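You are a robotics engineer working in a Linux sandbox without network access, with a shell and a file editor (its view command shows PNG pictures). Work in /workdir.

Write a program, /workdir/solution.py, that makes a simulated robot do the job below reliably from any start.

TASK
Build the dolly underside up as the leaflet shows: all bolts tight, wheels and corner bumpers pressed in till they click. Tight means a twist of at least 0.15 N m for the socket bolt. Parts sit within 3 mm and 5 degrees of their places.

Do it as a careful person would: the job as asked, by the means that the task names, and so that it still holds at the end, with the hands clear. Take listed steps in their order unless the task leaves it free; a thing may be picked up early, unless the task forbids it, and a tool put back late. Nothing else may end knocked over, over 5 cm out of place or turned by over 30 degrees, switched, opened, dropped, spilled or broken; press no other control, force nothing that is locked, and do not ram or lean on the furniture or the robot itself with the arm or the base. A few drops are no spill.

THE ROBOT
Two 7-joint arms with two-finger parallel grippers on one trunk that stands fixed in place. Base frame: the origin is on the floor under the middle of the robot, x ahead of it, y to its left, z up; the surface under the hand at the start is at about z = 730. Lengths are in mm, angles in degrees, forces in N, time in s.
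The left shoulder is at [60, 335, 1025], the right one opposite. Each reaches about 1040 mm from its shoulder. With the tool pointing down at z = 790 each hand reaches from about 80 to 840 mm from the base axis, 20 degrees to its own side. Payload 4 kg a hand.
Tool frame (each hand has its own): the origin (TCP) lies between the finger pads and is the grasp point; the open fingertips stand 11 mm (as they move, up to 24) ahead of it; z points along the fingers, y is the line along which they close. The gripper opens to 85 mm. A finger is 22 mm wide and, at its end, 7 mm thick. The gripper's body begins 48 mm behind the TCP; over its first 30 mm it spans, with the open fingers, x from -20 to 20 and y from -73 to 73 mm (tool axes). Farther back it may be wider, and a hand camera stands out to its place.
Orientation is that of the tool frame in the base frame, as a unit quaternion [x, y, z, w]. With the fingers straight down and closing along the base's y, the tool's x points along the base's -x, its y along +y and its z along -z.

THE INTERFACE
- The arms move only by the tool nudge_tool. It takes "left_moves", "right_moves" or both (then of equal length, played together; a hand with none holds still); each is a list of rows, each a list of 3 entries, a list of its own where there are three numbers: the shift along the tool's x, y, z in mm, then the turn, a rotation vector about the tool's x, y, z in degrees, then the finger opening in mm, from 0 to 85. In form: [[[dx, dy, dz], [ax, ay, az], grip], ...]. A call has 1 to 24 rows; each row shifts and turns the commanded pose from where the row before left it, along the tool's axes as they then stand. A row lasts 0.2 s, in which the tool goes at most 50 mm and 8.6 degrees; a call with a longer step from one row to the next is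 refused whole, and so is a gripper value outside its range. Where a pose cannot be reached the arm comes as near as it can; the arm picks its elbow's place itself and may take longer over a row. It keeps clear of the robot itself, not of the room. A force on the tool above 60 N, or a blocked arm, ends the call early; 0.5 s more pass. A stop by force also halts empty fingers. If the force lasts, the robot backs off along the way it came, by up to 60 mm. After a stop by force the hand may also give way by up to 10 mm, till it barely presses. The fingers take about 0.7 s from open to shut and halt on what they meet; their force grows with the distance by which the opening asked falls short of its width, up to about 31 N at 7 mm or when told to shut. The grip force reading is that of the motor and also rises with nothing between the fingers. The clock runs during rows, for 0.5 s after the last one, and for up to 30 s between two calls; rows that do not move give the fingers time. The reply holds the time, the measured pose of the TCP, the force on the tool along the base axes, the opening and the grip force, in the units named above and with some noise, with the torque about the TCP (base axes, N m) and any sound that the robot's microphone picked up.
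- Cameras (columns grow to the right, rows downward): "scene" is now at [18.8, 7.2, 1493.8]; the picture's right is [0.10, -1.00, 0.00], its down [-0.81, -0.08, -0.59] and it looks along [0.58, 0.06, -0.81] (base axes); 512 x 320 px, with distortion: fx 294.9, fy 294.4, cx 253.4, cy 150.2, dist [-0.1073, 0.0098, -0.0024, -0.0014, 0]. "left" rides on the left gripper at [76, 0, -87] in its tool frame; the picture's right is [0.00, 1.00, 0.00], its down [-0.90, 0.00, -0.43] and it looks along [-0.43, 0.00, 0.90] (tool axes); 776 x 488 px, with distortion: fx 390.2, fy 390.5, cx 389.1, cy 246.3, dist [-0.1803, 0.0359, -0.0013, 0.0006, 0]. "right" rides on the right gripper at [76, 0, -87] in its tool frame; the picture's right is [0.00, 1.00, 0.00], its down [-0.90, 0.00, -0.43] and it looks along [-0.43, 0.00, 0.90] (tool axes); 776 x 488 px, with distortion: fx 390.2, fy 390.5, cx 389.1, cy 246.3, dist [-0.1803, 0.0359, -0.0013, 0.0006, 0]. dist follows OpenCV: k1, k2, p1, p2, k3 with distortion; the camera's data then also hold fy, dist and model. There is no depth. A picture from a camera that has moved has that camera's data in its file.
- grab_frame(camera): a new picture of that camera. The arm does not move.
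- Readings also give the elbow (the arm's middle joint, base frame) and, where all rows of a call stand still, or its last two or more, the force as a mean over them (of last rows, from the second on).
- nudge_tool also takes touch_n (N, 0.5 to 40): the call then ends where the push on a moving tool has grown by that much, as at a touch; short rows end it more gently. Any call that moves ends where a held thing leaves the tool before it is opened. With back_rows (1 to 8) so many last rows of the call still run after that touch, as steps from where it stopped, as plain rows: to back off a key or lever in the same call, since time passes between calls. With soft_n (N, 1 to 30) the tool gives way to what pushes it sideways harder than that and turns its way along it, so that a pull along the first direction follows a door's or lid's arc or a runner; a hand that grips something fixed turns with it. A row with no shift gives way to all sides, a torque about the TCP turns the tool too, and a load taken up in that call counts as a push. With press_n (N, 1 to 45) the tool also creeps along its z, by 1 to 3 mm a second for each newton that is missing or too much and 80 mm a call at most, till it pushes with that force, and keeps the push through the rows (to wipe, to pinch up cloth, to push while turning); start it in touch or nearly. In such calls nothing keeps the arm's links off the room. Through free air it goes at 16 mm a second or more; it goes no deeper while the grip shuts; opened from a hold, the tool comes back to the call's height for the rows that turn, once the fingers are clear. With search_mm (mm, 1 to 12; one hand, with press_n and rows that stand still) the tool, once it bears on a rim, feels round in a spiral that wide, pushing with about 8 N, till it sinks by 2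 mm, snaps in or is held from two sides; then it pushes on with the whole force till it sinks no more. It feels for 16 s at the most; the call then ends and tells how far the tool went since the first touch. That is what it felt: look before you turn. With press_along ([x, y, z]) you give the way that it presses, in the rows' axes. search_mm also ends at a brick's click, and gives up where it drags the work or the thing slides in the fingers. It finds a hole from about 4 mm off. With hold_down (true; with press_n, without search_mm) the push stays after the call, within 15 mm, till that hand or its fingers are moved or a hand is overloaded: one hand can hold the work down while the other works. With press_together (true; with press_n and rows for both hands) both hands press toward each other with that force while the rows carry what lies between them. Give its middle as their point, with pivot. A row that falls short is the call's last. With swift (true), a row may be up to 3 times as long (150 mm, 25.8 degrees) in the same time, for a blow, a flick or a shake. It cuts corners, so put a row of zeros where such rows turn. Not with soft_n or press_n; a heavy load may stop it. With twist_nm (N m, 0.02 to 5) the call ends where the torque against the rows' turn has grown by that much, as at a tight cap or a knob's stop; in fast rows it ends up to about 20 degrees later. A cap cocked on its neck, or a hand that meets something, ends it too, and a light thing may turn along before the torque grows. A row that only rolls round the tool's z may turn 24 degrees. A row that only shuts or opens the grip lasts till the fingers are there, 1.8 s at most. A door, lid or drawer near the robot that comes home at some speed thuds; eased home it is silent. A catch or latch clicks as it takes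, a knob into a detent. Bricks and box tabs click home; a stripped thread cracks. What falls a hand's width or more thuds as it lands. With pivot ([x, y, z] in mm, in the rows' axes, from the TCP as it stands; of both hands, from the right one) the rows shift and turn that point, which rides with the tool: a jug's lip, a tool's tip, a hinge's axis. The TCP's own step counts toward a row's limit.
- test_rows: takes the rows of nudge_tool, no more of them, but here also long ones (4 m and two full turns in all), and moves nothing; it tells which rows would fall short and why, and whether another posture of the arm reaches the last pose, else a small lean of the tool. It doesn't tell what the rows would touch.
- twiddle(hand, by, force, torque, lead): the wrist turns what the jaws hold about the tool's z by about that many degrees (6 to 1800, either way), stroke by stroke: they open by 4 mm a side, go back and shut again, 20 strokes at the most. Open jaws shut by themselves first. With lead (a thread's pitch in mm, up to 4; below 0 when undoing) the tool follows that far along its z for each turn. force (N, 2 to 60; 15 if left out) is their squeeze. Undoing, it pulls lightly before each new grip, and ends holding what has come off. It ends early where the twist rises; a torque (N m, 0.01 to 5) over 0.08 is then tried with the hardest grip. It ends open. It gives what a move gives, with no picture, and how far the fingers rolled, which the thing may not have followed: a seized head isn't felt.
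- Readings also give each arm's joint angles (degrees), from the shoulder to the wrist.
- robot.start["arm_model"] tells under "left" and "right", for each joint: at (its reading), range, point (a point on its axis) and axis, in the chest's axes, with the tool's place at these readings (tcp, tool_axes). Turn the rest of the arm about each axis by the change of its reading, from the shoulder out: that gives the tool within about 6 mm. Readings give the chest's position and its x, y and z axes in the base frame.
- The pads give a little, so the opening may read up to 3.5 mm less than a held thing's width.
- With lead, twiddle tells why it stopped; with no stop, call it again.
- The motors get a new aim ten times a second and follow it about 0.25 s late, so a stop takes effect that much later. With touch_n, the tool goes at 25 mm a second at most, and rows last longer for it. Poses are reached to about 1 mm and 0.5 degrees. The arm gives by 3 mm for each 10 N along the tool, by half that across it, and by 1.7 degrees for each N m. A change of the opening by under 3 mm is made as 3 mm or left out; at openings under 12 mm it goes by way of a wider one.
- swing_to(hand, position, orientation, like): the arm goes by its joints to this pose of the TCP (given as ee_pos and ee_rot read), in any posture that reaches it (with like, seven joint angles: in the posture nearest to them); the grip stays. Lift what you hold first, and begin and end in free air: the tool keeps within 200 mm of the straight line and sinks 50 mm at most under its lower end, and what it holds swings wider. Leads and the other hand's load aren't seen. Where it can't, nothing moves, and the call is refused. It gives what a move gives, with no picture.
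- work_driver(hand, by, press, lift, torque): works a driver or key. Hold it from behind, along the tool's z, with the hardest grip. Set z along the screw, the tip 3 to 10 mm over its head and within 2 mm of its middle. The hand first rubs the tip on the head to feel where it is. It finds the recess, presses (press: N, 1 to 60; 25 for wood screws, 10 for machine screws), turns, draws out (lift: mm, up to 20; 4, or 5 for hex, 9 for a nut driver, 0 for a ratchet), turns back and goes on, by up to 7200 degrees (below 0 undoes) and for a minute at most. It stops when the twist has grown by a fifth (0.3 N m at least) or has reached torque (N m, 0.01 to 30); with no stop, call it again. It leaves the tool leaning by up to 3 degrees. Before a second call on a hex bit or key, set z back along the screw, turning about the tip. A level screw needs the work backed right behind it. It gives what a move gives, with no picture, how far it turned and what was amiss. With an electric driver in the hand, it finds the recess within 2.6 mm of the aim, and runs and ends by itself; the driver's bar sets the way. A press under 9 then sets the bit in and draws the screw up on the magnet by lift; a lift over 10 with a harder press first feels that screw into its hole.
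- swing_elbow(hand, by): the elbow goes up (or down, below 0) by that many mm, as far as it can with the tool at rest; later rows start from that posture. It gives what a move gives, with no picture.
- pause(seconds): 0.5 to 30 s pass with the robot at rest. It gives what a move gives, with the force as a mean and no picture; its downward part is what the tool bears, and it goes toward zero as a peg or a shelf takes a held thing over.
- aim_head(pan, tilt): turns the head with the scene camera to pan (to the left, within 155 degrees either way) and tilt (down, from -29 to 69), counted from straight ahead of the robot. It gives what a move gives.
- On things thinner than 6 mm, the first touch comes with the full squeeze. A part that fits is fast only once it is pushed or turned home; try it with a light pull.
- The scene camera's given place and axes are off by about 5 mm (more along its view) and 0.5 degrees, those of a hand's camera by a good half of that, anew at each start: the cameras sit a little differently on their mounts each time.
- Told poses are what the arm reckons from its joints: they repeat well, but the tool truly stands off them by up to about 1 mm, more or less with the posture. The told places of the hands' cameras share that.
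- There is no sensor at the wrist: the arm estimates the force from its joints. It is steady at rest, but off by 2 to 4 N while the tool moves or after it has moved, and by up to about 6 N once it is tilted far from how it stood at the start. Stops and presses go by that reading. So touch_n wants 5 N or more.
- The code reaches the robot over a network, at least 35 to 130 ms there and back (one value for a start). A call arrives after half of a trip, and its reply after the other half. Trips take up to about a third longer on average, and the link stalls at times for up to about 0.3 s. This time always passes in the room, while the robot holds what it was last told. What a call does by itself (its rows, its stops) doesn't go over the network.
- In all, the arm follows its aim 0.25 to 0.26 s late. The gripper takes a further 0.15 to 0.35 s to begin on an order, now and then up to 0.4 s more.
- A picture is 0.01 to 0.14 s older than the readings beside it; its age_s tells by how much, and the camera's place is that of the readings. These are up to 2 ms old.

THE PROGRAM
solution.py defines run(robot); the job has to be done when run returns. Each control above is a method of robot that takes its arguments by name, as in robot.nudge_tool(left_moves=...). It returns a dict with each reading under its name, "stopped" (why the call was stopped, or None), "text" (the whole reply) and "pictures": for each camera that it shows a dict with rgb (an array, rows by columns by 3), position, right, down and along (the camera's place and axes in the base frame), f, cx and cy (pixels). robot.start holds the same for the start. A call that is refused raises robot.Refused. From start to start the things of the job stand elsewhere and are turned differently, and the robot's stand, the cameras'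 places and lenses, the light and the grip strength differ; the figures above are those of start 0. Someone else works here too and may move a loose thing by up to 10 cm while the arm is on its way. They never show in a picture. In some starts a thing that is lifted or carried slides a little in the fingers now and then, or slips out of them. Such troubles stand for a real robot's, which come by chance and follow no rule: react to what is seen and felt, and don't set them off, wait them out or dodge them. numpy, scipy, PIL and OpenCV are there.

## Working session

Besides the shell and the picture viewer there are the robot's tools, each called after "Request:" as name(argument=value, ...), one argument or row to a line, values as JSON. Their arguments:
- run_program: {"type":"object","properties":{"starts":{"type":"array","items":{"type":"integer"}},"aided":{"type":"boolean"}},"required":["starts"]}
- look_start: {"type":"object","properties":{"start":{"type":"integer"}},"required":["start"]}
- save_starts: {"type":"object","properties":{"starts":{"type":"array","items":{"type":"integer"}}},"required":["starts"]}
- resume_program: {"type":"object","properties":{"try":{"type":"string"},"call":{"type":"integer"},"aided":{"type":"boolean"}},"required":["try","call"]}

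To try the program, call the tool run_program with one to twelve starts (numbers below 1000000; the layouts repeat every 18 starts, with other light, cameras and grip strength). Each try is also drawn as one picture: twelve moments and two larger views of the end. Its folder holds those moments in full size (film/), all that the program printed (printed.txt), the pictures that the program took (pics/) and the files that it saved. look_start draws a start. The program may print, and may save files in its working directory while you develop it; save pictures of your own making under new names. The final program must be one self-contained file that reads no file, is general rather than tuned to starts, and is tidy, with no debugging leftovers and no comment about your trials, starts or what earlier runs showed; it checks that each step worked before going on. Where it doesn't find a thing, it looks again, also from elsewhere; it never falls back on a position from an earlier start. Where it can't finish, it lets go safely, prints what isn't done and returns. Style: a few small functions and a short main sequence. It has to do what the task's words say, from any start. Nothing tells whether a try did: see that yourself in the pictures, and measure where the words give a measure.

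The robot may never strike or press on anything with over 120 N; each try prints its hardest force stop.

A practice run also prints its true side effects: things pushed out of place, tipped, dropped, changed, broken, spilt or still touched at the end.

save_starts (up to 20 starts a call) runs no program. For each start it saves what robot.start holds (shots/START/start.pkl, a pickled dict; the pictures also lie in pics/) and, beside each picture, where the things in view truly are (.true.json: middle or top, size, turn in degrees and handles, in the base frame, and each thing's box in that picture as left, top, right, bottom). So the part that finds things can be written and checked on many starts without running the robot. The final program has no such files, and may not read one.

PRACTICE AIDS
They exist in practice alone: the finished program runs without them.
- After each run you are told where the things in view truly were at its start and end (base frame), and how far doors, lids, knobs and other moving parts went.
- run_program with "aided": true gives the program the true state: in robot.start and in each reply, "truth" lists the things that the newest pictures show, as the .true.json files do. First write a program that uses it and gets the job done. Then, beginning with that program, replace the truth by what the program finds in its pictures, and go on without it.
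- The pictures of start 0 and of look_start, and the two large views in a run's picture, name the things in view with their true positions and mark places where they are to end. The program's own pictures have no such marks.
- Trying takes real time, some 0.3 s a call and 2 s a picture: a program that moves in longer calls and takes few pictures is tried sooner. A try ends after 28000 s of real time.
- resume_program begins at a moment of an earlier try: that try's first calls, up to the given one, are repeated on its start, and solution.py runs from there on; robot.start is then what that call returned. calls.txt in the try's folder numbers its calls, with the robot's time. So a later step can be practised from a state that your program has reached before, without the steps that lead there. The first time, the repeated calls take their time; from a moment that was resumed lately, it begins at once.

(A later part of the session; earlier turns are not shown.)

```bash
cd /workdir && cat src/e_kinds.py src/f_find.py
```

```text
# ---------------------------------------------------------------- the four kinds of part

Hold = namedtuple('Hold', 'pose width flaw')


def headings(*leans):
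    """Turns: each lean (a rotation vector) at so many headings."""
    return np.array([turn(Z * 360 * i / count) @ turn(lean) for lean, count in leans for i in range(count)])


def holds(point, width, leans, offsets, depths, turns, flaw=0):
    """Poses of a part in the tool frame, with the tool leaning and a point of the part offset and so deep on the pads."""
    return [Hold(shift(x, 0, fingertip(width) - depth) @ turn((180 + lean) * Y) @ turned @ shift(-np.array(point)),
                 width, flaw + abs(x) / 7 + (max(depths) - depth) / 3)
            for lean in leans for x in offsets for depth in depths for turned in turns]


class Kind:
    """What the program knows of one kind of part.

    colour: its test against the mat; sure: the least sureness that counts as seeing it; rests: ways it may lie,
    the usual ones first; spins: turns that leave it unchanged; holds: ways to grip it; seat: its place on the deck
    or, with on_fork, on the fork; entry: how far it goes in; push: the force that it is put in with; play: how far
    it may stop short of its seat when it is let go.
    """

    def __init__(self, **facts):
        vars(self).update(facts)


AS_IT_IS, BOTH_ENDS, ACROSS = headings((0 * X, 1)), headings((0 * X, 2)), headings((0 * X, 4))[1::2]
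ROUND, BOTH_FACES = headings((0 * X, 24)), headings((0 * X, 24), (180 * X, 24))
DISC_RESTS = [headings((0 * X, 1), (25 * X, 8), (50 * X, 12), (85 * X, 12))]
FORKS = Kind(
    name='fork', shape=FORK, sure=0.52, spins=AS_IT_IS, on_fork=False, entry=POCKET_DEPTH, push=12, play=2,
    colour=lambda light, red, blue: (red + blue > 0.075) & (abs(red - blue + 0.03) < 0.1) & (light > -0.8),
    rests=[headings((0 * X, 30)),
           headings((99 * X, 20), (-99 * X, 20), (-104 * Y, 20), (139 * Y, 20), (25 * Y, 20), (-25 * Y, 20))],
    holds=holds((FORK_EARS, 0, 28), 31.2, range(-70, 71, 10), [0], [13, 10], BOTH_ENDS)
    + holds((FORK_EARS, 0, 33), 26, (-55, -45, -35, 35, 45, 55), [0], [12], ACROSS, 2),
    seat=lambda corner: shift(*POCKET * corner, -POCKET_DEPTH) @ turn(-90 * corner[1] * Z))
BOLTS = Kind(
    name='bolt', shape=BOLT, sure=0.66, spins=ROUND, on_fork=True, entry=SHANK - THREAD, push=8, play=2.5,
    colour=lambda light, red, blue: (light < -1) & (red < 0.3),
    rests=[headings((79 * X, 20), (45 * X, 10), (120 * X, 12), (180 * X, 1))],
    holds=holds((0, 0, HEAD / 2), 13, range(-65, 66, 10), (-7.5, -6, -3, 0, 3, 6, 7.5), [4.5, 3.2], AS_IT_IS)
    + holds((0, 0, HEAD / 2), 13, np.outer((-1, 1), range(80, 141, 15)).flat, (-6, 0, 6), [4], AS_IT_IS)
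    + holds((0, 0, -4), 26, [0], (-9, -5, 0, 5, 9), [4], headings((79 * Y, 18)), 2),
    seat=lambda corner: shift(FORK_HOLE, 0, PLATE + THREAD))
WHEELS = Kind(
    name='wheel', shape=WHEEL, sure=0.75, spins=BOTH_FACES, on_fork=True, entry=EAR_TOP - AXLE_SEAT + 4, push=12, play=8,
    colour=lambda light, red, blue: red > 0.55, rests=DISC_RESTS,
    holds=holds((0, 0, 0), 50, range(-90, 91, 15), (-4, 0, 4), [8], AS_IT_IS),
    seat=lambda corner: shift(FORK_EARS, 0, AXLE_SEAT) @ turn(90 * X))
BUMPERS = Kind(
    name='bumper', shape=BUMPER, sure=0.7, spins=BOTH_FACES, on_fork=False, entry=PIN_HEIGHT, push=16, play=8,
    colour=lambda light, red, blue: blue < -0.45, rests=DISC_RESTS,
    holds=holds((0, 0, 0), 34, range(-45, 46, 15), (-6, 0, 6), [5.5, 3], AS_IT_IS),
    seat=lambda corner: shift(*PIN * corner, 8))
KINDS = [FORKS, BOLTS, WHEELS, BUMPERS]


# ---------------------------------------------------------------- finding the parts

def ground_level(points):
    """The height of the deck, mat or table under points given in the deck's frame."""
    on_mat = (abs(points[..., :2] - (-40, 0)) < (185, 450)).all(-1)
    return np.select([(abs(points[..., :2]) < (110, 155)).all(-1), on_mat], [0, MAT_TOP], TABLE_TOP)


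def laid(shape, rest, spot):
    """The pose of a shape that lies on a spot, turned by rest."""
    pose = shift(spot) @ rest @ shift(-shape.middle)
    return raised(pose, spot[2] - carry(pose, shape.corners)[:, 2].min())


def settled(shape, pose, deck, views):
    """The pose slid along the line of sight till the shape just rests on the ground, if it nearly does."""
    corners = carry(inverse(deck) @ pose, shape.corners)
    gap = 0.5 + min(ground.gaps(corners, np.zeros(len(corners))).min() for ground in (TABLE, DECK))
    sight = sum(unit(view.eye - pose[:3, 3]) for view in views)
    return shift(-gap * sight / sight[2]) @ pose if abs(gap) < 4 else pose


def colour_map(kind, deck, views):
    """Places on the table and, for each, the share of the views that show the kind's colour there."""
    places = box(np.arange(-234, 231, 3), np.arange(-570, 571, 3), [0]).reshape(155, -1, 3)
    places[..., 2] = levels = ground_level(places)
    placed = carry(raised(deck, 7), places)
    hits, looks = np.zeros(levels.shape), np.full(levels.shape, 0.5)
    for view in views:
        pixels = view.pixels(placed)
        seen = cv2.erode(view.sees(placed).astype(np.uint8), np.ones((3, 3))) > 0
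        hits += seen & view.tinted(pixels, kind.colour)
        looks += seen
    hits[LEAFLET.gaps(places.reshape(-1, 3), np.zeros(levels.size)).reshape(levels.shape) < 3] = 0
    return carry(deck, places), cv2.GaussianBlur(hits / looks, (0, 0), kind.shape.radius / 9)


def edge_maps(view, spot, reach, tolerance):
    """Round a spot of the picture, how surely an edge of each of six directions lies within the tolerance."""
    half, grown = int(1.3 * reach / view.grain(spot)), 2 * round(tolerance / view.grain(spot) / 2) + 1
    corner = view.pixels(spot).round() - half
    pixels = corner + np.moveaxis(np.indices((2 * half, 2 * half))[::-1], 0, -1)
    colours = sample(view.colours, pixels)
    down, right = np.gradient(colours, axis=(0, 1)) / (colours[..., :1] + 20)
    changes = np.array([length(np.cos(a) * right + np.sin(a) * down) for a in np.arange(6) * np.pi / 6], np.float32)
    maps = changes ** 2 / (changes ** 2 + FAINT ** 2) * (changes / changes.max(0).clip(1e-6)) ** 8
    maps = np.where(view.shows(pixels), maps, 0.2)
    return corner, np.array([cv2.dilate(m, np.ones((grown, grown))) for m in maps])


def guesses(shape, rests, spot, views, count):
    """The ways of lying near a spot whose outlines agree best with the views."""
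    step = 1 + shape.radius / 25
    offsets = box(np.arange(-7, 8) * step, np.arange(-7, 8) * step, (-1, 3.5, 8))
    maps = [edge_maps(view, spot, shape.radius + 12 * step, 1.3 * step) for view in views]
    rated = []
    for rest in rests:
        pose, scores, total = laid(shape, rest, spot), 0, 1
        for view, (corner, image) in zip(views, maps):
            _, pixels, normals = view.outline(shape, pose, spacing=shape.radius / 12 / view.grain(spot))
            moves = view.pixels(spot + offsets) - view.pixels(spot)
            u, v = np.clip(pixels + moves[:, None] - corner + 0.5, 0, image.shape[1] - 1).astype(int).T
            directions = np.round(np.arctan2(normals[:, 1], normals[:, 0]) * 6 / np.pi).astype(int) % 6
            scores, total = scores + image[directions[:, None], v, u].sum(0), total + len(pixels)
        rated.append((scores.max() / total, shift(offsets[scores.argmax()]) @ pose))
    return [pose for _, pose in sorted(rated, key=lambda entry: -entry[0])[:count]]


def colour_match(kind, pose, views, others):
    """The share of the outline that is in sight and has the kind's colour on just one side."""
    borders, total = 0, 5
    for view in views:
        _, pixels, normals = view.outline(kind.shape, pose, others)
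        total += len(view.outline(kind.shape, pose)[0])
        if len(pixels):
            sides = view.tinted(np.array([pixels + 2.5 * normals, pixels - 2.5 * normals]), kind.colour)
            borders += np.logical_xor(*sides).sum()
    return borders / total


def nearest_views(views, spot):
    return sorted((view for view in views if view.sees(spot)), key=lambda view: view.grain(spot))[:4]


def recognise(kind, guess, deck, views, others):
    """How sure it is that a part lies about as guessed, and that part."""
    pose, match = locate(kind.shape, guess, views, (4, 4, 4, 12, 12, 12), others)
    sureness = match + colour_match(kind, pose, views, others) / 2
    return sureness, Thing(kind.shape, settled(kind.shape, pose, deck, views))


def identify(kind, spot, deck, views, others):
    """The part that lies near a spot, with how sure that is."""
    views = nearest_views(views, spot + 8 * Z)
    found = [(0, None)]
    for rests in kind.rests if len(views) > 1 else []:
        found += [recognise(kind, guess, deck, views, others) for guess in guesses(kind.shape, rests, spot, views[:3], 4)]
        if not 0.3 < max(sureness for sureness, _ in found) < kind.sure + 0.1:
            break
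    return max(found, key=lambda entry: entry[0])


def search(kind, count, deck, views, others):
    """Up to so many parts of a kind that the views show beside the other things."""
    places, shares = colour_map(kind, deck, views)
    for other in others:
        gaps = other.shape.gaps(carry(inverse(other.pose), places.reshape(-1, 3) + 7 * Z), np.zeros(shares.size))
        shares[gaps.reshape(shares.shape) < (15 if other.shape is WHEEL else 2)] = 0
    found = []
    for _ in range(14):
        if shares.max() < 0.12 or sum(sureness > kind.sure + 0.12 for sureness, _ in found) >= count:
            break
        spot = places.reshape(-1, 3)[shares.argmax()]
        sureness, part = identify(kind, spot, deck, views, others)
        shares[length(places - spot) < kind.shape.radius * 0.7 + 6] = 0
        if sureness > kind.sure:
            found = [entry for entry in found if entry[0] > sureness or length(entry[1].middle - part.middle) > kind.shape.radius / 2]
            if all(length(other.middle - part.middle) > kind.shape.radius / 2 for _, other in found):
                found.append((sureness, part))
            shares[length(places - part.middle) < kind.shape.radius + 4] = 0
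    return [part for _, part in sorted(found, key=lambda entry: -entry[0])[:count]]
```

```bash
cd /workdir && cat src/g_bench.py src/h_plan.py
```

```text
# ---------------------------------------------------------------- the bench and the way across it

DECK_LEVEL = 760
TRUNK = Thing(Shape(box((-200, 130), (-420, 420), (600, 1150))), np.eye(4))
STATIONS = [(25, 370, 185, 60, -5), (-25, 370, 200, 90, -5), (-80, 420, 170, 110, 25), (-100, 190, 205, 0, 10),
            (-110, 50, 180, 0, -5), (-70, 0, 130, 0, -30), (-40, 70, 140, 75, 25), (-20, 20, 160, 160, 25)]


def room(poses, balls, things):
    """How far the balls, carried by each pose, stay clear of the things."""
    centres = carry(np.array(poses), balls[:, :3])
    gaps, radii = np.full(centres.shape[:2], WIDE), np.broadcast_to(balls[:, 3], centres.shape[:2])
    for thing in things:
        corners = carry(thing.pose, thing.shape.corners)
        near = (centres[..., 2] - radii < corners[:, 2].max() + WIDE) & (gaps.min(1) > -3)[:, None]
        near[near] = np.maximum(corners.min(0) - centres[near], centres[near] - corners.max(0)).max(1) < radii[near] + WIDE
        gaps[near] = np.minimum(gaps[near], thing.shape.gaps(carry(inverse(thing.pose), centres[near]), radii[near]))
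    return gaps.min(1)


def find_deck(view):
    """A first guess of the deck's pose from the head camera: four light pockets in a dark face."""
    def grid(half):
        return np.stack(np.meshgrid(*[np.arange(-half, half + 1, 4)] * 2, [0], indexing='ij'), -1)[:, :, 0]

    ground, best = grid(500) + (600, 0, DECK_LEVEL), (-np.inf,)
    light = np.log(np.maximum(sample(view.colours, view.pixels(ground))[..., 0], 0) + 15)
    for yaw in range(-45, 46, 3):
        spots = abs(carry(turn(-yaw * Z), grid(200)))[..., :2]
        pockets, face = (abs(spots - POCKET) < (22, 41)).all(-1), (spots < (106, 150)).all(-1)
        pattern = ((pockets - pockets.sum() / face.sum()) * face).astype(np.float32)
        scores = cv2.matchTemplate(light, pattern, cv2.TM_CCORR) / np.square(pattern).sum()
        if scores.max() > best[0]:
            best = scores.max(), shift(ground.reshape(-1, 3)[np.ravel_multi_index(
                np.unravel_index(scores.argmax(), scores.shape), ground.shape[:2])] + (200, 200, 0)) @ turn(yaw * Z)
    if best[0] < 0.4:
        raise Trouble('the deck is not in sight')
    return best[1]


def calibrate(arm, deck, views):
    """Finds the deck and how the arm's camera sits on its mount, from views of the deck."""
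    def model(step, view):
        return view.pose @ inverse(view.pose @ nudged(np.eye(4), step[6:])) @ nudged(deck, step[:6])

    for reach in (16, 6, 2):
        step, match = fit(DECK, views, model, [20, 20, 0.02, 0.02, 0.02, 5, 3, 3, 6, 0.4, 0.4, 0.4], reach)
        deck, arm.lens_error = nudged(deck, step[:6]), arm.lens_error @ nudged(np.eye(4), step[6:])
        for view in views:
            view.pose = view.told @ arm.lens_error
    return deck, match


class Bench:
    """The arms, and what is known to stand on the table."""

    def __init__(self, robot):
        self.robot, self.arms = robot, [Arm(robot, side) for side in ('left', 'right')]
        self.deck, self.loose, self.fitted, self.done = None, [], {}, set()

    def fixtures(self, *shapes):
        return [Thing(shape, self.deck.pose) for shape in shapes]

    def parts(self, *without):
        return [thing for thing in self.loose + list(self.fitted.values()) if thing not in without]

    def obstacles(self, *without):
        return self.fixtures(TABLE, DECK, JIG, LEAFLET) + [TRUNK] + self.parts(*without)

    def screens(self, spot, *without):
        """The things that may hide what lies at a spot."""
        return self.fixtures(JIG) + [thing for thing in self.parts(*without) if length(thing.middle - spot) < 170]

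    def base(self, kind, corner):
        return self.fitted[FORKS, corner] if kind.on_fork else self.deck

    def seat(self, kind, corner):
        return self.base(kind, corner).pose @ kind.seat(corner)

    def parking(self, arm):
        return shift(400, 500 * arm.sign, 1030) @ turn(40 * arm.sign * Z) @ DOWN

    def travel(self, arm, goal, *near):
        """Takes the tool to a goal, with the other arm out of the way."""
        for other in self.arms:
            if other is not arm and not other.at(self.parking(other)):
                self.move(other, self.parking(other))
        self.move(arm, goal, *near)

    def move(self, arm, goal, *near):
        """Goes by the lowest way that is free, or high up by the joints where the arm can't follow that way."""
        balls = hand_balls(max(arm.grip, arm.opening))
        if arm.load:
            dots = arm.load.shape.balls
            balls = np.vstack([balls, np.c_[carry(arm.load.pose, dots[:, :3]), dots[:, 3]]])
        for height in max(arm.pose[2, 3], goal[2, 3]) + np.arange(0, 250, 15):
            route = arm.route(goal, height)
            if room(route, balls, self.obstacles(*near)).min() >= 10 and room(route, balls, near).min() >= 4:
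                if arm.can_follow(route[::3] + [goal]):
                    arm.follow(*route[::3], goal)
                break
        if not arm.at(goal):
            high = self.deck.pose[2, 3] + 200
            arm.follow(raised(arm.pose, max(high - arm.pose[2, 3], 0)))
            arm.swing(raised(goal, max(high - goal[2, 3], 0)))
            arm.follow(goal)

    def look(self, arm):
        """A picture from the arm's camera, with the colour that the mat has in it."""
        view, spots = arm.look(), carry(self.deck.pose, BARE_MAT)
        spots = spots[view.sees(spots)]
        if len(spots) > 60 or arm.mat is None:
            arm.mat = np.median(view.logs(view.pixels(spots[None]))[0], 0)
        view.mat = arm.mat
        return view

    def tour(self, arm, stations, jitter=0):
        """Pictures from stations over the deck: place (mirrored for the right arm), heading and lean."""
        views, arm.grip = [], 85
        for x, y, z, heading, lean in stations:
            goal = self.deck.pose @ shift(x - jitter, (y + jitter) * arm.sign, z) @ turn(heading * arm.sign * Z) @ DOWN @ turn(lean * Y)
            if arm.posture(goal)[1] > 3:
                self.travel(arm, goal)
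                views.append(self.look(arm))
        return views

    def set_up(self):
        """Finds the deck, calibrates both hand cameras on it, and finds the parts."""
        for arm in self.arms:
            arm.swing(self.parking(arm))
        self.deck, views = Thing(DECK, find_deck(View(self.robot.grab_frame(camera='scene')['pictures']['scene']))), []
        decks = []
        for arm in self.arms:
            seen = self.tour(arm, STATIONS)
            self.deck.pose, match = calibrate(arm, self.deck.pose, seen[3:])
            for view in seen:
                view.pose = view.told @ arm.lens_error
            if match < 0.35:
                raise Trouble('the deck was not recognised')
            views += seen
            decks.append(self.deck.pose)
        self.deck.pose = nudged(decks[0], step_between(*decks) / 2)
        self.take_stock(views)

    def survey(self, jitter):
        return [view for arm in self.arms for view in self.tour(arm, STATIONS[:7], jitter)]

    def seated(self, kind, corner, views):
        """The part's pose if the views show it in its seat, home or not yet, else None."""
        seat, fitted = self.seat(kind, corner), self.fitted.get((kind, corner))
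        others, found = self.screens(seat[:3, 3], fitted), []
        for height in {BOLTS: (0, -THREAD / 2, -THREAD), FORKS: (0,)}.get(kind, (0, 4)):
            pose, match = locate(kind.shape, raised(seat, height), views, (1.5, 1.5, 1.5, 3, 3, 3), others)
            miss = step_between(raised(seat, height), pose)
            if match > 0.35 and length(miss[:2]) < 2.5 and abs(miss[2]) < 3 and length(miss[3:]) < 8:
                found.append((match, pose))
        return max(found, key=lambda entry: entry[0], default=(0, None))[1]

    def take_stock(self, views):
        self.loose = []
        for kind in (WHEELS, BUMPERS, FORKS, BOLTS):
            missing = sum((kind, corner) not in self.fitted for corner in CORNERS)
            if missing:
                self.loose += search(kind, missing, self.deck.pose, views, self.fixtures(JIG, DECK) + self.parts())


# ---------------------------------------------------------------- choosing arm and hold

Plan = namedtuple('Plan', 'cost arm part hold grasp target')


def opening_for(width):
    return width + min(4 + width / 4, 14)


def lifted(tools, height):
    """Tool poses raised the way by which open fingers slide off a part."""
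    across, out = tools[..., :3, 1], tools.copy()
    out[..., :3, 3] += height * unit(Z - across * across[..., 2:])
    return out


def spun(kind, pose):
    """All poses in which the part looks as at this one, among them those with a level y axis."""
    if len(kind.spins) > 1 and abs(pose[2, 2]) < 0.98:
        pose = frame(pose[:3, 3], pose[:3, 2], np.cross(Z, pose[:3, 2]))
    return pose @ kind.spins


def awkwardness(arm, tools, width, things):
    """How ill the hand fits at each pose, open and shut to that width; infinite where it can't go."""
    costs = np.full(len(tools), np.inf)
    chosen = np.flatnonzero((tools[:, 2, 2] < -0.3) & (abs(tools[:, 2, 1]) < 0.55))
    if len(chosen):
        leeway = arm.posture([tools[chosen], lifted(tools[chosen], 80)])[1].min(0)
        chosen, leeway = chosen[leeway > 4], leeway[leeway > 4]
        shut = hand_balls(width)
        balls = np.vstack([hand_balls(opening_for(width)), shut[shut[:, 3] < 4]])
        gaps = np.array([room(tools[chosen], balls, group) for group in (things[:1], things[1:])])
        flaws = (4 / gaps.clip(0.1)).sum(0) + 25 / leeway + 2 * tools[chosen, 2, 2] + 2 + 6 * abs(tools[chosen, 2, 1])
        costs[chosen] = np.where(gaps.min(0) > 0.5, flaws, np.inf)
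    return costs


def easiest(arm, holds, poses, things, turning=0.1):
    """For each hold, the least awkward of the part's poses and its cost; turning the tool costs too."""
    tools = poses @ inverse(np.array([hold.pose for hold in holds]))[:, None]
    costs = turning * length((tools - arm.pose)[..., :3, :3].reshape(len(holds), -1, 9))
    widths = np.array([hold.width for hold in holds])
    for width in set(widths):
        costs[widths == width] += awkwardness(arm, tools[widths == width].reshape(-1, 4, 4), width, things).reshape(-1, len(poses))
    return poses[costs.argmin(1)], costs.min(1)


def plan_carry(bench, arms, kind, part, targets, turning=0.1):
    """The best way for one of the arms to bring a part to one of the target poses, or None."""
    things, holds, plans = bench.obstacles(part), kind.holds, []
    for arm in arms:
        starts, costs = easiest(arm, holds, spun(kind, part.pose), things, turning)
        usable = np.flatnonzero(np.isfinite(costs))
        if len(usable):
            ends, end_costs = easiest(arm, [holds[i] for i in usable], targets, things, 0)
            plans += [Plan(costs[i] + cost + holds[i].flaw, arm, part, holds[i], starts[i] @ inverse(holds[i].pose), end)
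                      for i, end, cost in zip(usable, ends, end_costs) if np.isfinite(cost)]
    return cheapest(plans)


def cheapest(plans):
    return min(filter(None, plans), key=lambda plan: plan.cost, default=None)


def resting_places(bench, kind, part):
    """Poses in which the part could lie on the mat, from the roomiest and handiest spots on."""
    spots = carry(bench.deck.pose, BARE_MAT[(abs(BARE_MAT[:, :2] + (40, 0)) < (150, 400)).all(1)])
    clear = room([shift(spot) for spot in spots], np.array([[0, 0, 0, kind.shape.radius + 22]]), bench.obstacles(part)[1:])
    merits = clear - length(spots[:, :2] - (520, 0)) / 15 - 30 * (length(spots - part.middle) < 40)
    places = []
    for _ in range(4):
        spot = spots[merits.argmax()]
        merits[length(spots - spot) < 120] = -np.inf
        places += [laid(kind.shape, heading @ kind.rests[0][0], spot) for heading in ROUND[::3]]
    return places


def plan_relay(bench, kind, part, seats):
    """A way to lay the part down where it can be taken to its seat from, or None."""
    places = resting_places(bench, kind, part)
    if plan_carry(bench, bench.arms, kind, part, np.concatenate([spun(kind, place) for place in places])):
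        for place in places:
            plan = plan_carry(bench, bench.arms, kind, part, spun(kind, place))
            if plan and plan_carry(bench, bench.arms, kind, Thing(kind.shape, place), seats):
                return plan


def overhead(bench, point, opening, leans, things):
    """The arm and tool pose that best bring the fingertips onto a point from above."""
    turns = [turn(lean * Y) for lean in leans]
    tools = shift(point) @ (ROUND[:, None] @ DOWN @ turns).reshape(-1, 4, 4) @ shift(-fingertip(opening) * Z)
    costs = np.array([awkwardness(arm, tools, opening, things) + length((tools - arm.pose)[:, :3, :3].reshape(-1, 9)) / 5
                      + 0.5 * arm.at(bench.parking(arm)) for arm in bench.arms])
    if not np.isfinite(costs.min()):
        raise Trouble('no hand can get over that place')
    side, best = np.unravel_index(costs.argmin(), costs.shape)
    return bench.arms[side], tools[best]
```

```bash
cd /workdir && cat src/i_steps.py; cat dev/wrap.py dev/only.py dev/mk.sh; cat dev/lib.py dev/rec.py dev/pics.py
```

```text
# ---------------------------------------------------------------- handling the parts

TIGHT, SNAP = 0.25, 38


def look_over(bench, arm, tool, width, backs):
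    """Pictures of what lies ahead of a tool pose: one from each (side, back) offset, raised as far as need be."""
    views, arm.grip = [], opening_for(width)
    for side, back in backs:
        back = min(back / -tool[2, 2], back + 50)
        poses = np.array([raised(tool @ shift(-10, y, -back), up) for up in (0, 20, 50, 90) for y in (side, -side)])
        costs = awkwardness(arm, poses, width, bench.obstacles()) + np.arange(len(poses)) // 2
        if np.isfinite(costs.min()):
            bench.travel(arm, poses[costs.argmin()])
            views.append(bench.look(arm))
    return views


def examine(bench, arm, kind, part, tool, width):
    """Looks at a loose part from close by, and corrects where it is known to lie."""
    views, deck = look_over(bench, arm, tool, width, [(45, 70), (0, 45)]), bench.deck.pose
    others, spot = bench.screens(part.middle, part), carry(inverse(deck), part.middle)
    found = [identify(kind, carry(deck, (*spot[:2], ground_level(spot))), deck, views, others)]
    if views:
        found.append(recognise(kind, part.pose, deck, views, others))
    sureness, seen = max(found, key=lambda entry: entry[0])
    if sureness < kind.sure:
        raise Trouble(f'the {kind.name} is not where it was')
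    part.pose = seen.pose


def choose(bench, kind, seats):
    """A plan for the handiest part of a kind: to its seat if possible, else to a better place on the mat."""
    parts = [part for part in bench.loose if part.shape is kind.shape]
    parts = [part for part in parts if ground_level(carry(inverse(bench.deck.pose), part.middle)) == 0] or parts
    plan = cheapest(plan_carry(bench, bench.arms, kind, part, seats) for part in parts)
    for part in parts:
        if not plan:
            arm, tool = overhead(bench, part.middle + 50 * Z, 40, (0, 25, -25), bench.obstacles(part))
            examine(bench, arm, kind, part, raised(tool, -45), 40)
            plan = plan_carry(bench, bench.arms, kind, part, seats) or plan_relay(bench, kind, part, seats)
    if not plan:
        raise Trouble(f'no {kind.name} can be got at')
    return plan


def pick(bench, plan):
    arm = plan.arm
    arm.grip = opening_for(plan.hold.width)
    bench.travel(arm, lifted(plan.grasp, 40), plan.part)
    if arm.feel(lifted(plan.grasp, 10)) > 4 or arm.feel(plan.grasp) > 3:
        raise Trouble('the fingers met something on the way down')
    miss = (inverse(arm.pose) @ plan.grasp)[:3, 3] * (1, 0, 1)
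    arm.set_grip(0)
    if arm.opening < 4:
        raise Trouble('the fingers closed on nothing')
    bench.loose.remove(plan.part)
    arm.load = Thing(plan.part.shape, shift(miss) @ plan.hold.pose)
    if arm.feel(raised(arm.pose, 20), 20) > 6 or arm.opening < 4:
        raise Trouble('the part did not come up')


def let_go(arm):
    arm.set_grip(min(opening_for(arm.opening + 1), 85))
    arm.load = None
    arm.follow(lifted(arm.pose, 40))


def lay_down(bench, arm, target):
    release = target @ inverse(arm.load.pose)
    bench.travel(arm, raised(release, 30))
    arm.feel(release, 8)
    bench.loose.append(Thing(arm.load.shape, arm.pose @ arm.load.pose))
    let_go(arm)


def fetch(bench, kind, corner):
    """Gets a part of that kind into a hand, held so that it can be put into its seat."""
    seats = spun(kind, bench.seat(kind, corner))
    for _ in range(6):
        draft = choose(bench, kind, seats)
        examine(bench, draft.arm, kind, draft.part, draft.grasp, draft.hold.width)
        plan = plan_carry(bench, [draft.arm], kind, draft.part, spun(kind, draft.target), 4)
        if plan:
            pick(bench, plan)
            if length(plan.target[:3, 3] - seats[0, :3, 3]) < 1:
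                return plan
            lay_down(bench, plan.arm, plan.target)
    raise Trouble(f'no {kind.name} could be picked up')


def take_aim(bench, plan, kind, corner):
    """From a look just above the seat, the tool pose that puts the part into it."""
    arm, base = plan.arm, bench.base(kind, corner)
    for _ in range(3):
        hover = raised(plan.target @ inverse(arm.load.pose), kind.entry + 15)
        bench.travel(arm, hover)
        view = bench.look(arm)
        if abs(arm.opening - plan.hold.width) > 3.5:
            raise Trouble(f'the {kind.name} is not held as it should be')
        held, match = locate(kind.shape, arm.pose @ arm.load.pose, [view], (2.5, 0.5, 2.5, 1.5, 8, 1.5), axes=arm.pose)
        if match < 0.3:
            raise Trouble(f'the {kind.name} is not seen in the hand')
        arm.load.pose = inverse(arm.pose) @ held
        others = bench.screens(held[:3, 3], base) + [Thing(kind.shape, held)]
        seen, _ = locate(base.shape, base.pose, [view], (1.5, 1.5, 0.5, 0.2, 0.2, 0.5), others)
        release = seen @ inverse(base.pose) @ plan.target @ inverse(arm.load.pose)
        if arm.at(raised(release, kind.entry + 15)):
            return release
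    raise Trouble(f'the {kind.name} keeps shifting in the hand')


def put_in(bench, plan, kind, corner):
    """Lowers the part into its seat, feeling round for it if need be, and tells whether it clicked."""
    arm = plan.arm
    for search in (3, 5):
        release = take_aim(bench, plan, kind, corner)
        arm.follow(raised(release, kind.entry + 9))
        arm.feel(raised(release, kind.entry + 2))
        for options in ({}, {'search_mm': search}):
            clicked = arm.press(kind.push, **options)
            if arm.pose[2, 3] - release[2, 3] < kind.play and arm.opening > 4:
                bench.fitted[kind, corner] = Thing(kind.shape, bench.seat(kind, corner))
                let_go(arm)
                return clicked
        arm.follow(raised(arm.pose, 15))
    raise Trouble(f'the {kind.name} does not go in')


def press_on(bench, part, force):
    """Presses on a part with shut fingers; tells how far above its seat it then stands and whether it clicked."""
    top = np.r_[part.middle[:2], carry(part.pose, part.shape.corners)[:, 2].max()]
    arm, tool = overhead(bench, top, 0, [0], bench.obstacles(part))
    arm.grip = 0
    bench.travel(arm, raised(tool, 25))
    arm.feel(raised(tool, 10))
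    clicked = arm.press(force)
    proud = arm.pose[2, 3] - tool[2, 3]
    arm.follow(raised(tool, 25))
    return arm, proud, clicked


def tighten(bench, corner):
    """Turns a bolt that stands in its hole till its head is down and takes the full twist."""
    bolt = bench.fitted[BOLTS, corner]
    plate = bench.seat(BOLTS, corner)[:3, 3] - THREAD * Z
    arm, tool = overhead(bench, plate + 3 * Z, 13, [0], bench.obstacles(bolt))
    for _ in range(7):
        seen = bench.seated(BOLTS, corner, look_over(bench, arm, tool, 13, [(40, 45), (0, 25)]))
        if seen is None:
            raise Trouble('the bolt is not in its hole')
        left = np.clip(seen[2, 3] - plate[2], 0, THREAD)
        grip = shift(*(carry(seen, HEAD / 2 * Z) - plate)[:2], min(left, 4) - 1) @ tool
        bench.travel(arm, raised(grip, 20), bolt)
        if arm.feel(raised(grip, 8)) > 4 or arm.feel(grip) > 3:
            raise Trouble('the fingers do not get round the bolt')
        reply = arm.note(bench.robot.twiddle(hand=arm.side, by=1800, force=20, torque=TIGHT, lead=PITCH))
        arm.grip = opening_for(13)
        arm.follow(raised(arm.pose, 25))
        if 'torque' in (reply['stopped'] or ''):
            bolt.pose = raised(bench.seat(BOLTS, corner), -THREAD)
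            if press_on(bench, bolt, 8)[1] < 2:
                return arm
    raise Trouble('the bolt does not get tight')


def click_home(bench, kind, corner):
    for force in (SNAP, 45):
        arm, proud, clicked = press_on(bench, bench.fitted[kind, corner], force)
        if abs(proud) < 2.5 and (clicked or force > SNAP):
            return arm
    raise Trouble(f'the {kind.name} does not click home')


def install(bench, kind, corner):
    """Brings one part to its seat, makes it fast, and checks it."""
    arm, clicked = None, False
    if (kind, corner) not in bench.fitted:
        plan = fetch(bench, kind, corner)
        arm, clicked = plan.arm, put_in(bench, plan, kind, corner)
    if kind is BOLTS:
        tighten(bench, corner)
    elif kind is not FORKS and not clicked:
        click_home(bench, kind, corner)
    elif arm:
        if bench.seated(kind, corner, look_over(bench, arm, raised(arm.pose, -40), plan.hold.width, [(0, 45)])) is None:
            raise Trouble(f'the {kind.name} is not in its seat')
    bench.done.add((kind, corner))


def free_hands(bench):
    """Lays down whatever a hand still holds, and takes both hands away."""
    for arm in bench.arms:
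        if arm.load and arm.opening > 4:
            kind = next(kind for kind in KINDS if kind.shape is arm.load.shape)
            part = Thing(kind.shape, arm.pose @ arm.load.pose)
            places = np.concatenate([spun(kind, place) for place in resting_places(bench, kind, part)])
            targets, _ = easiest(arm, [Hold(arm.load.pose, arm.opening, 0)], places, bench.obstacles())
            lay_down(bench, arm, targets[0])
        elif not arm.at(bench.parking(arm)):
            let_go(arm)
    for arm in bench.arms:
        bench.move(arm, bench.parking(arm))


def recover(bench, kind, corner, jitter):
    """After a failed step: empties the hands, and finds out anew what lies where."""
    free_hands(bench)
    views = bench.survey(jitter)
    if bench.seated(kind, corner, nearest_views(views, bench.seat(kind, corner)[:3, 3])) is None:
        bench.fitted.pop((kind, corner), None)
    else:
        bench.fitted[kind, corner] = Thing(kind.shape, bench.seat(kind, corner))
    bench.take_stock(views)


def build(bench):
    for kind, corner in itertools.product(KINDS, CORNERS):
        for attempt in range(6):
            try:
                if attempt:
                    recover(bench, kind, corner, 25 * (attempt % 3 - 1))
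                install(bench, kind, corner)
                break
            except Trouble as trouble:
                print(f'{kind.name} at corner {corner}: {trouble}')
        else:
            return


def run(robot):
    bench = Bench(robot)
    try:
        bench.set_up()
        build(bench)
        free_hands(bench)
    except Trouble as trouble:
        print('Stopped:', trouble)
    undone = [f'{kind.name} at corner {corner}' for kind in KINDS for corner in CORNERS if (kind, corner) not in bench.done]
    print('Not done: ' + ', '.join(undone) if undone else 'The dolly is built.')


# ======== development wrapper
import pickle, time, os, traceback, types
np.set_printoptions(precision=1, suppress=True, linewidth=200)
_L = types.SimpleNamespace(f=None, n=0, clock=0, depth=0, bench=None, rec=None)
def log(*a):
    print(f'[{_L.n} {_L.clock:.0f}]' + ' ' * _L.depth, *a, file=_L.f, flush=True)
def _p(T): return f'{T[:3,3]}'
class Spy:
    def __init__(s, robot): s.r, s.start, s.Refused = robot, robot.start, robot.Refused
    def __getattr__(s, name):
        def call(**k):
            _L.n += 1
            try: d = getattr(s.r, name)(**k)
            except s.Refused as e:
                log('REFUSED', name, e)
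                if _L.rec: pickle.dump((name, k, str(e)), _L.rec); _L.rec.flush()
                raise
            if _L.rec:
                c = dict(d); c['pictures'] = {a: {x: y for x, y in b.items() if x != 'rgb'} for a, b in d.get('pictures', {}).items()}
                pickle.dump((name, k, c), _L.rec); _L.rec.flush()
            _L.clock = d.get('clock', _L.clock)
            side = k.get('hand') or ('left' if 'left_moves' in k else 'right')
            skip = ('clock', 'left_', 'right_', 'left joints', 'right joints', 'chest', 'head pan')
            extra = ' | '.join(l for l in d['text'].split('\n') if l and not l.startswith(skip)).replace('the commanded pose now lies on the row\'s line, as far along as the tool got', '')
            if name == 'test_rows':
                if 'fall short' in d['text']: log('test_rows', d['text'][:200].replace('\n', ' '))
            elif name != 'grab_frame' and (extra or name != 'nudge_tool' or 'press_n' in k):
                log(name, side, {a: b for a, b in k.items() if a in ('press_n', 'search_mm', 'touch_n', 'by')}, d[side + '_ee_pos'], 'F', d[side + '_wrist_force'], 'w', d[side + '_grip_width'], extra)
            return d
        return call
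def _nm(x):
    if isinstance(x, Kind): return x.name
    if isinstance(x, Arm): return x.side
    if isinstance(x, Plan): return f'Plan({x.arm.side} {x.cost:.1f} at {x.part.middle} tilt {angle(x.grasp[:3,2],-Z):.0f}>{angle((x.target@inverse(x.hold.pose))[:3,2],-Z):.0f} w{x.hold.width} hold {x.hold.pose[:3,3]} to {_p(x.target)})'
    if isinstance(x, Thing): return f'{x.middle}/{angle(x.pose[:3,2],Z):.0f}'
    if isinstance(x, np.ndarray): return _p(x) if x.shape == (4, 4) else ''
    if isinstance(x, (float, np.floating)): return f'{x:.2f}'
    if isinstance(x, tuple): return '(' + ','.join(map(_nm, x)) + ')'
    return str(x) if isinstance(x, (int, bool, str, type(None), np.bool_)) else ''
def _trace(owner, name, enter=True):
    f = owner[name] if isinstance(owner, dict) else getattr(owner, name)
    def g(*a, **k):
        if name == 'install': _dump(a[0])
        if enter: log('>', name, *filter(None, map(_nm, a)))
        _L.depth += 1
        try: r = f(*a, **k)
        except Trouble as t:
            if not getattr(t, 'told', 0): log('TROUBLE', t); t.told = 1
            raise
        finally: _L.depth -= 1
        if name == 'examine': log('<', name, _nm(a[3]))
        elif name == 'take_stock': log('stock', ' '.join(next(k.name[:2] for k in KINDS if k.shape is p.shape) + _nm(p) for p in a[0].loose))
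        elif name == 'pick': log('<', name, 'w', a[1].arm.opening, 'miss', a[1].arm.load.pose[:3,3] - a[1].hold.pose[:3,3])
        elif name == 'calibrate': log('<', name, _nm(r), step_between(np.eye(4), a[0].lens_error))
        elif r is not None or not enter: log('<', name, _nm(r))
        return r
    if isinstance(owner, dict): owner[name] = g
    else: setattr(owner, name, g)
for _n in 'install examine pick lay_down put_in tighten click_home recover press_on take_aim'.split():
    if _n in globals(): _trace(globals(), _n)
for _n in 'choose calibrate identify'.split(): _trace(globals(), _n, False)
for _n in 'take_stock seated'.split(): _trace(Bench, _n, False)
_locate = locate
def locate(shape, pose, views, slack, others=(), axes=np.eye(4)):
    p, m = _locate(shape, pose, views, slack, others, axes)
    if slack[0] < 4: log('locate', {FORK: 'fork', BOLT: 'bolt', WHEEL: 'wheel', BUMPER: 'bumper', DECK: 'deck'}[shape], f'{m:.2f}', step_between(inverse(axes) @ pose @ shift(shape.middle), inverse(axes) @ p @ shift(shape.middle)))
    return p, m
def _dump(b):
    _L.bench = b; nm = lambda t: next(k.name for k in KINDS if k.shape is t.shape)
    if _L.rec: pickle.dump(dict(deck=b.deck.pose, loose=[(nm(t), t.pose) for t in b.loose], fitted={(k.name, c): t.pose for (k, c), t in b.fitted.items()},
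        done={(k.name, c) for k, c in b.done}, arms=[(a.lens, a.lens_error, a.mat, a.grip) for a in b.arms], start=b.robot.start if _L.n < 90 else None), open(f'state{_L.n}.pkl', 'wb'))
_run = run
def run(robot):
    _L.f = open('log.txt', 'w'); _L.rec = open('rec.pkl', 'wb'); pickle.dump(robot.start, _L.rec)
    t = time.time()
    try: _run(Spy(robot))
    except Exception: traceback.print_exc(file=_L.f); _L.f.flush(); print(traceback.format_exc()[-600:])
    print(f'clock {_L.clock:.0f} calls {_L.n} cpu {time.process_time():.0f} real {time.time()-t:.0f}')
def build(bench):
    c=CORNERS[0]
    for kind,corner in [(FORKS,CORNERS[0]),(FORKS,CORNERS[3]),(WHEELS,CORNERS[0]),(WHEELS,CORNERS[3]),(BUMPERS,CORNERS[0]),(BUMPERS,CORNERS[3]),(FORKS,CORNERS[2]),(BOLTS,CORNERS[2])]:
        try: install(bench,kind,corner)
        except Trouble as t: print(kind.name,corner,t); recover(bench,kind,corner,0)
#!/bin/bash
cd /workdir; cat src/*.py dev/wrap.py $@ > solution.py; python -c "import solution"
import pickle,glob,json,time,sys,types
for f in sorted(glob.glob('/workdir/src/*.py')): exec(compile(open(f).read(),f,'exec'))
np.set_printoptions(precision=2,suppress=True,linewidth=170)
MO={'left':shift(-.24,1.02,-3.2)@turn([-.16,.09,-.36]),'right':shift(2.5,2.16,2.5)@turn([-.2,.27,-.24])}
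def oldview(f):
    d=pickle.load(open(f,'rb')); p,R,w=d['pose']; T=shift(p); T[:3,:3]=R
    side,pic=list(d['pictures'].items())[0]
    told=frame(pic['position'],pic['along'],pic['down'])
    return View(pic,types.SimpleNamespace(lens_error=MO[side],lens=inverse(T)@told,opening=w))
def draw(v,items,size=600,pad=10,gamma=.7,dots=True):
    uvs=[v.outline(s,T,spacing=1.5)[1] for s,T in items]; a=np.vstack(uvs+[v.pixels(carry(items[0][1],items[0][0].middle))[None]])
    lo=np.clip(a.min(0)-pad,0,np.array(v.rgb.shape[1::-1])-20).astype(int); hi=np.clip(a.max(0)+pad,lo+10,v.rgb.shape[1::-1]).astype(int)
    scale=size/max(hi-lo)
    im=cv2.resize(v.rgb[lo[1]:hi[1],lo[0]:hi[0],::-1],None,fx=scale,fy=scale,interpolation=cv2.INTER_CUBIC)
    im=(255*(im/255.)**gamma).astype(np.uint8)
    if dots:
      for uv,c in zip(uvs,[(0,255,0),(255,0,255),(255,255,0),(0,0,255)]*9):
        for u in ((uv-lo+.5)*scale-.5): cv2.circle(im,tuple(np.round(u).astype(int)),1 if size>450 else 0,c,-1)
    return np.pad(im[:size,:size],((0,max(0,size-im.shape[0])),(0,max(0,size-im.shape[1])),(0,0)))
def sheet(ims,cols,out='/workdir/view/a.png'):
    ims=list(ims)+[np.zeros_like(ims[0])]*(-len(ims)%cols)
    cv2.imwrite(out,np.vstack([np.hstack(ims[i:i+cols]) for i in range(0,len(ims),cols)]))
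def load_survey(run):
    d=pickle.load(open(f'/workdir/runs/{run}/survey.pkl','rb')); rob=types.SimpleNamespace(start=d['start'])
    arms={s:Arm(rob,s) for s in ('left','right')}; V={}
    for tag,side,p,op,pose,j in d['views']:
        arms[side].opening=op; V[side,tag]=View(p,arms[side])
    return d,arms,V
NAMES={'castor fork':'fork','socket bolt':'bolt','castor wheel':'wheel','corner bumper':'bumper'}
def truth(s):
    out=[]
    for f in sorted(glob.glob(f'/workdir/shots/{s%18}/pics/*.true.json')):
        for t in json.load(open(f))['things']:
            if t['name'] in NAMES and not any(o[0]==NAMES[t['name']] and length(o[1]-t['centre'])<3 for o in out): out.append((NAMES[t['name']],np.array(t['centre']),t['yaw'],t['tilt']))
    return out
def survey(s,run='012'):
    import os
    d,arms,V=load_survey(f'{run}_start{s}'); f=f'/workdir/view/cal{run}_{s}.pkl'
    if not os.path.exists(f):
        D=find_deck(View(d['scene'])); ms=[]
        for side,a in arms.items(): D,m=calibrate(a,D,[v for (sd,t),v in V.items() if sd==side and t>=2]); ms.append((m,D[:3,3]))
        pickle.dump((D,{k:a.lens_error for k,a in arms.items()}),open(f,'wb')); print(s,ms)
    D,E=pickle.load(open(f,'rb'))
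    for (side,t),v in V.items(): v.pose=v.told@E[side]; v.key=side,t
    B=Bench(types.SimpleNamespace(start=d['start'])); B.deck=Thing(DECK,D)
    for a in B.arms: a.lens_error=E[a.side]
    for v in V.values():
        sp=carry(D,BARE_MAT); sp=sp[v.sees(sp)]; v.mat=np.median(v.logs(v.pixels(sp[None]))[0],0)
    return B,list(V.values())
S12=[0,1,2,3,4,5,6,7,8,9,10,15]
import os
sys.path.insert(0,'/workdir/dev')
from rec import load as load_rec
KN={k.name:k for k in KINDS}
class Run:
    """Offline access to a recorded try."""
    def __init__(s,run):
        s.dir=f'/workdir/runs/{run}'; s.R=load_rec(run); s.states=sorted(int(f.split('state')[-1][:-4]) for f in glob.glob(s.dir+'/state*.pkl'))
    def picture(s,n):
        side,p=list(s.R[n][2]['pictures'].items())[0]
        files=sorted((f for f in glob.glob(s.dir+'/pics/*.png') if '/000_' not in f),key=lambda f:int(os.path.basename(f).split('_')[0]))
        grabs=[i for i in range(1,len(s.R)) if s.R[i][0]=='grab_frame']
        return side,dict(p,rgb=cv2.imread(files[grabs.index(n)-len(grabs)])[:,:,::-1].copy())
    def reading(s,n):
        return next(s.R[i][2] for i in range(n,0,-1) if 'left_ee_pos' in s.R[i][2])
    def bench(s,n,robot=None):
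        st=pickle.load(open(f'{s.dir}/state{max([m for m in s.states if m<=n] or s.states[:1])}.pkl','rb'))
        B=Bench(robot or types.SimpleNamespace(start=s.R[0])); B.deck=Thing(DECK,st['deck'])
        B.loose=[Thing(KN[k].shape,p) for k,p in st['loose']]; B.fitted={(KN[k],c):Thing(KN[k].shape,p) for (k,c),p in st['fitted'].items()}; B.done={(KN[k],c) for k,c in st['done']}
        for a,x in zip(B.arms,st['arms']): a.lens,a.lens_error,a.mat,a.grip=x; a.note(s.reading(n))
        return B
    def view(s,n,B=None):
        B=B or s.bench(n); side,p=s.picture(n); a=B.arms[side=='right']; a.note(s.reading(n))
        a.robot=types.SimpleNamespace(grab_frame=lambda camera:{'pictures':{camera:p}}); v=B.look(a); v.key=n,side; return v
    def shots(s,lo=0,hi=10**9): return [n for n in range(max(lo,1),min(hi+1,len(s.R))) if s.R[n][0]=='grab_frame' and s.R[n][1]['camera']!='scene']
    def views(s,lo,hi):
        B=s.bench(lo); return [s.view(n,B) for n in s.shots(lo,hi)]
def whole(v,items=(),scale=.66,rot=True):
    im=cv2.resize(v.rgb[:,:,::-1],None,fx=scale,fy=scale,interpolation=cv2.INTER_AREA if scale<1 else cv2.INTER_CUBIC)
    for (sh,T),c in zip(items,[(0,255,0)]*99):
        for u in v.outline(sh,T,spacing=3/scale)[1]: cv2.circle(im,tuple(np.round((u+.5)*scale-.5).astype(int)),0,c,-1)
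    if rot: im=im[::-1,::-1].copy()
    cv2.putText(im,str(v.key),(5,18),0,.55,(0,255,255),2); return im
import pickle,sys
def load(run):
    f=open(f'/workdir/runs/{run}/rec.pkl','rb'); out=[]
    try:
        while 1: out.append(pickle.load(f))
    except EOFError: return out
if __name__=='__main__':
    R=load(sys.argv[1])
    for a in sys.argv[2:]:
        lo,hi=(list(map(int,a.split('-')))*2)[:2]
        for n in range(lo,hi+1):
            name,k,d=R[n]; side=k.get('hand') or k.get('camera') or ('left' if 'left_moves' in k else 'right')
            if name in('grab_frame','test_rows') or isinstance(d,str): print(n,name,side); continue
            rows=k.get(side+'_moves',[])
            print(n,name,side,len(rows),{a:b for a,b in k.items() if 'moves' not in a and a not in('press_along','like','orientation')},d['clock'],d[side+'_ee_pos'],'F',d[side+'_wrist_force'],d.get(side+'_mean force'),'T',d[side+'_torque'],'w',d[side+'_grip_width'],d[side+'_grasp_force'],(d['stopped'] or '')[:70])
        print()
# pics.py run lo hi [scale]: the hand pictures of a try with the known things drawn in
exec(open('/workdir/dev/lib.py').read())
r=Run(sys.argv[1]); lo,hi=int(sys.argv[2]),int(sys.argv[3]); sc=float(sys.argv[4]) if len(sys.argv)>4 else .66
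B=r.bench(lo); sheet([whole(v,[(t.shape,t.pose) for t in B.parts()],sc) for v in r.views(lo,hi)],int(1600/776/sc+.01))
```

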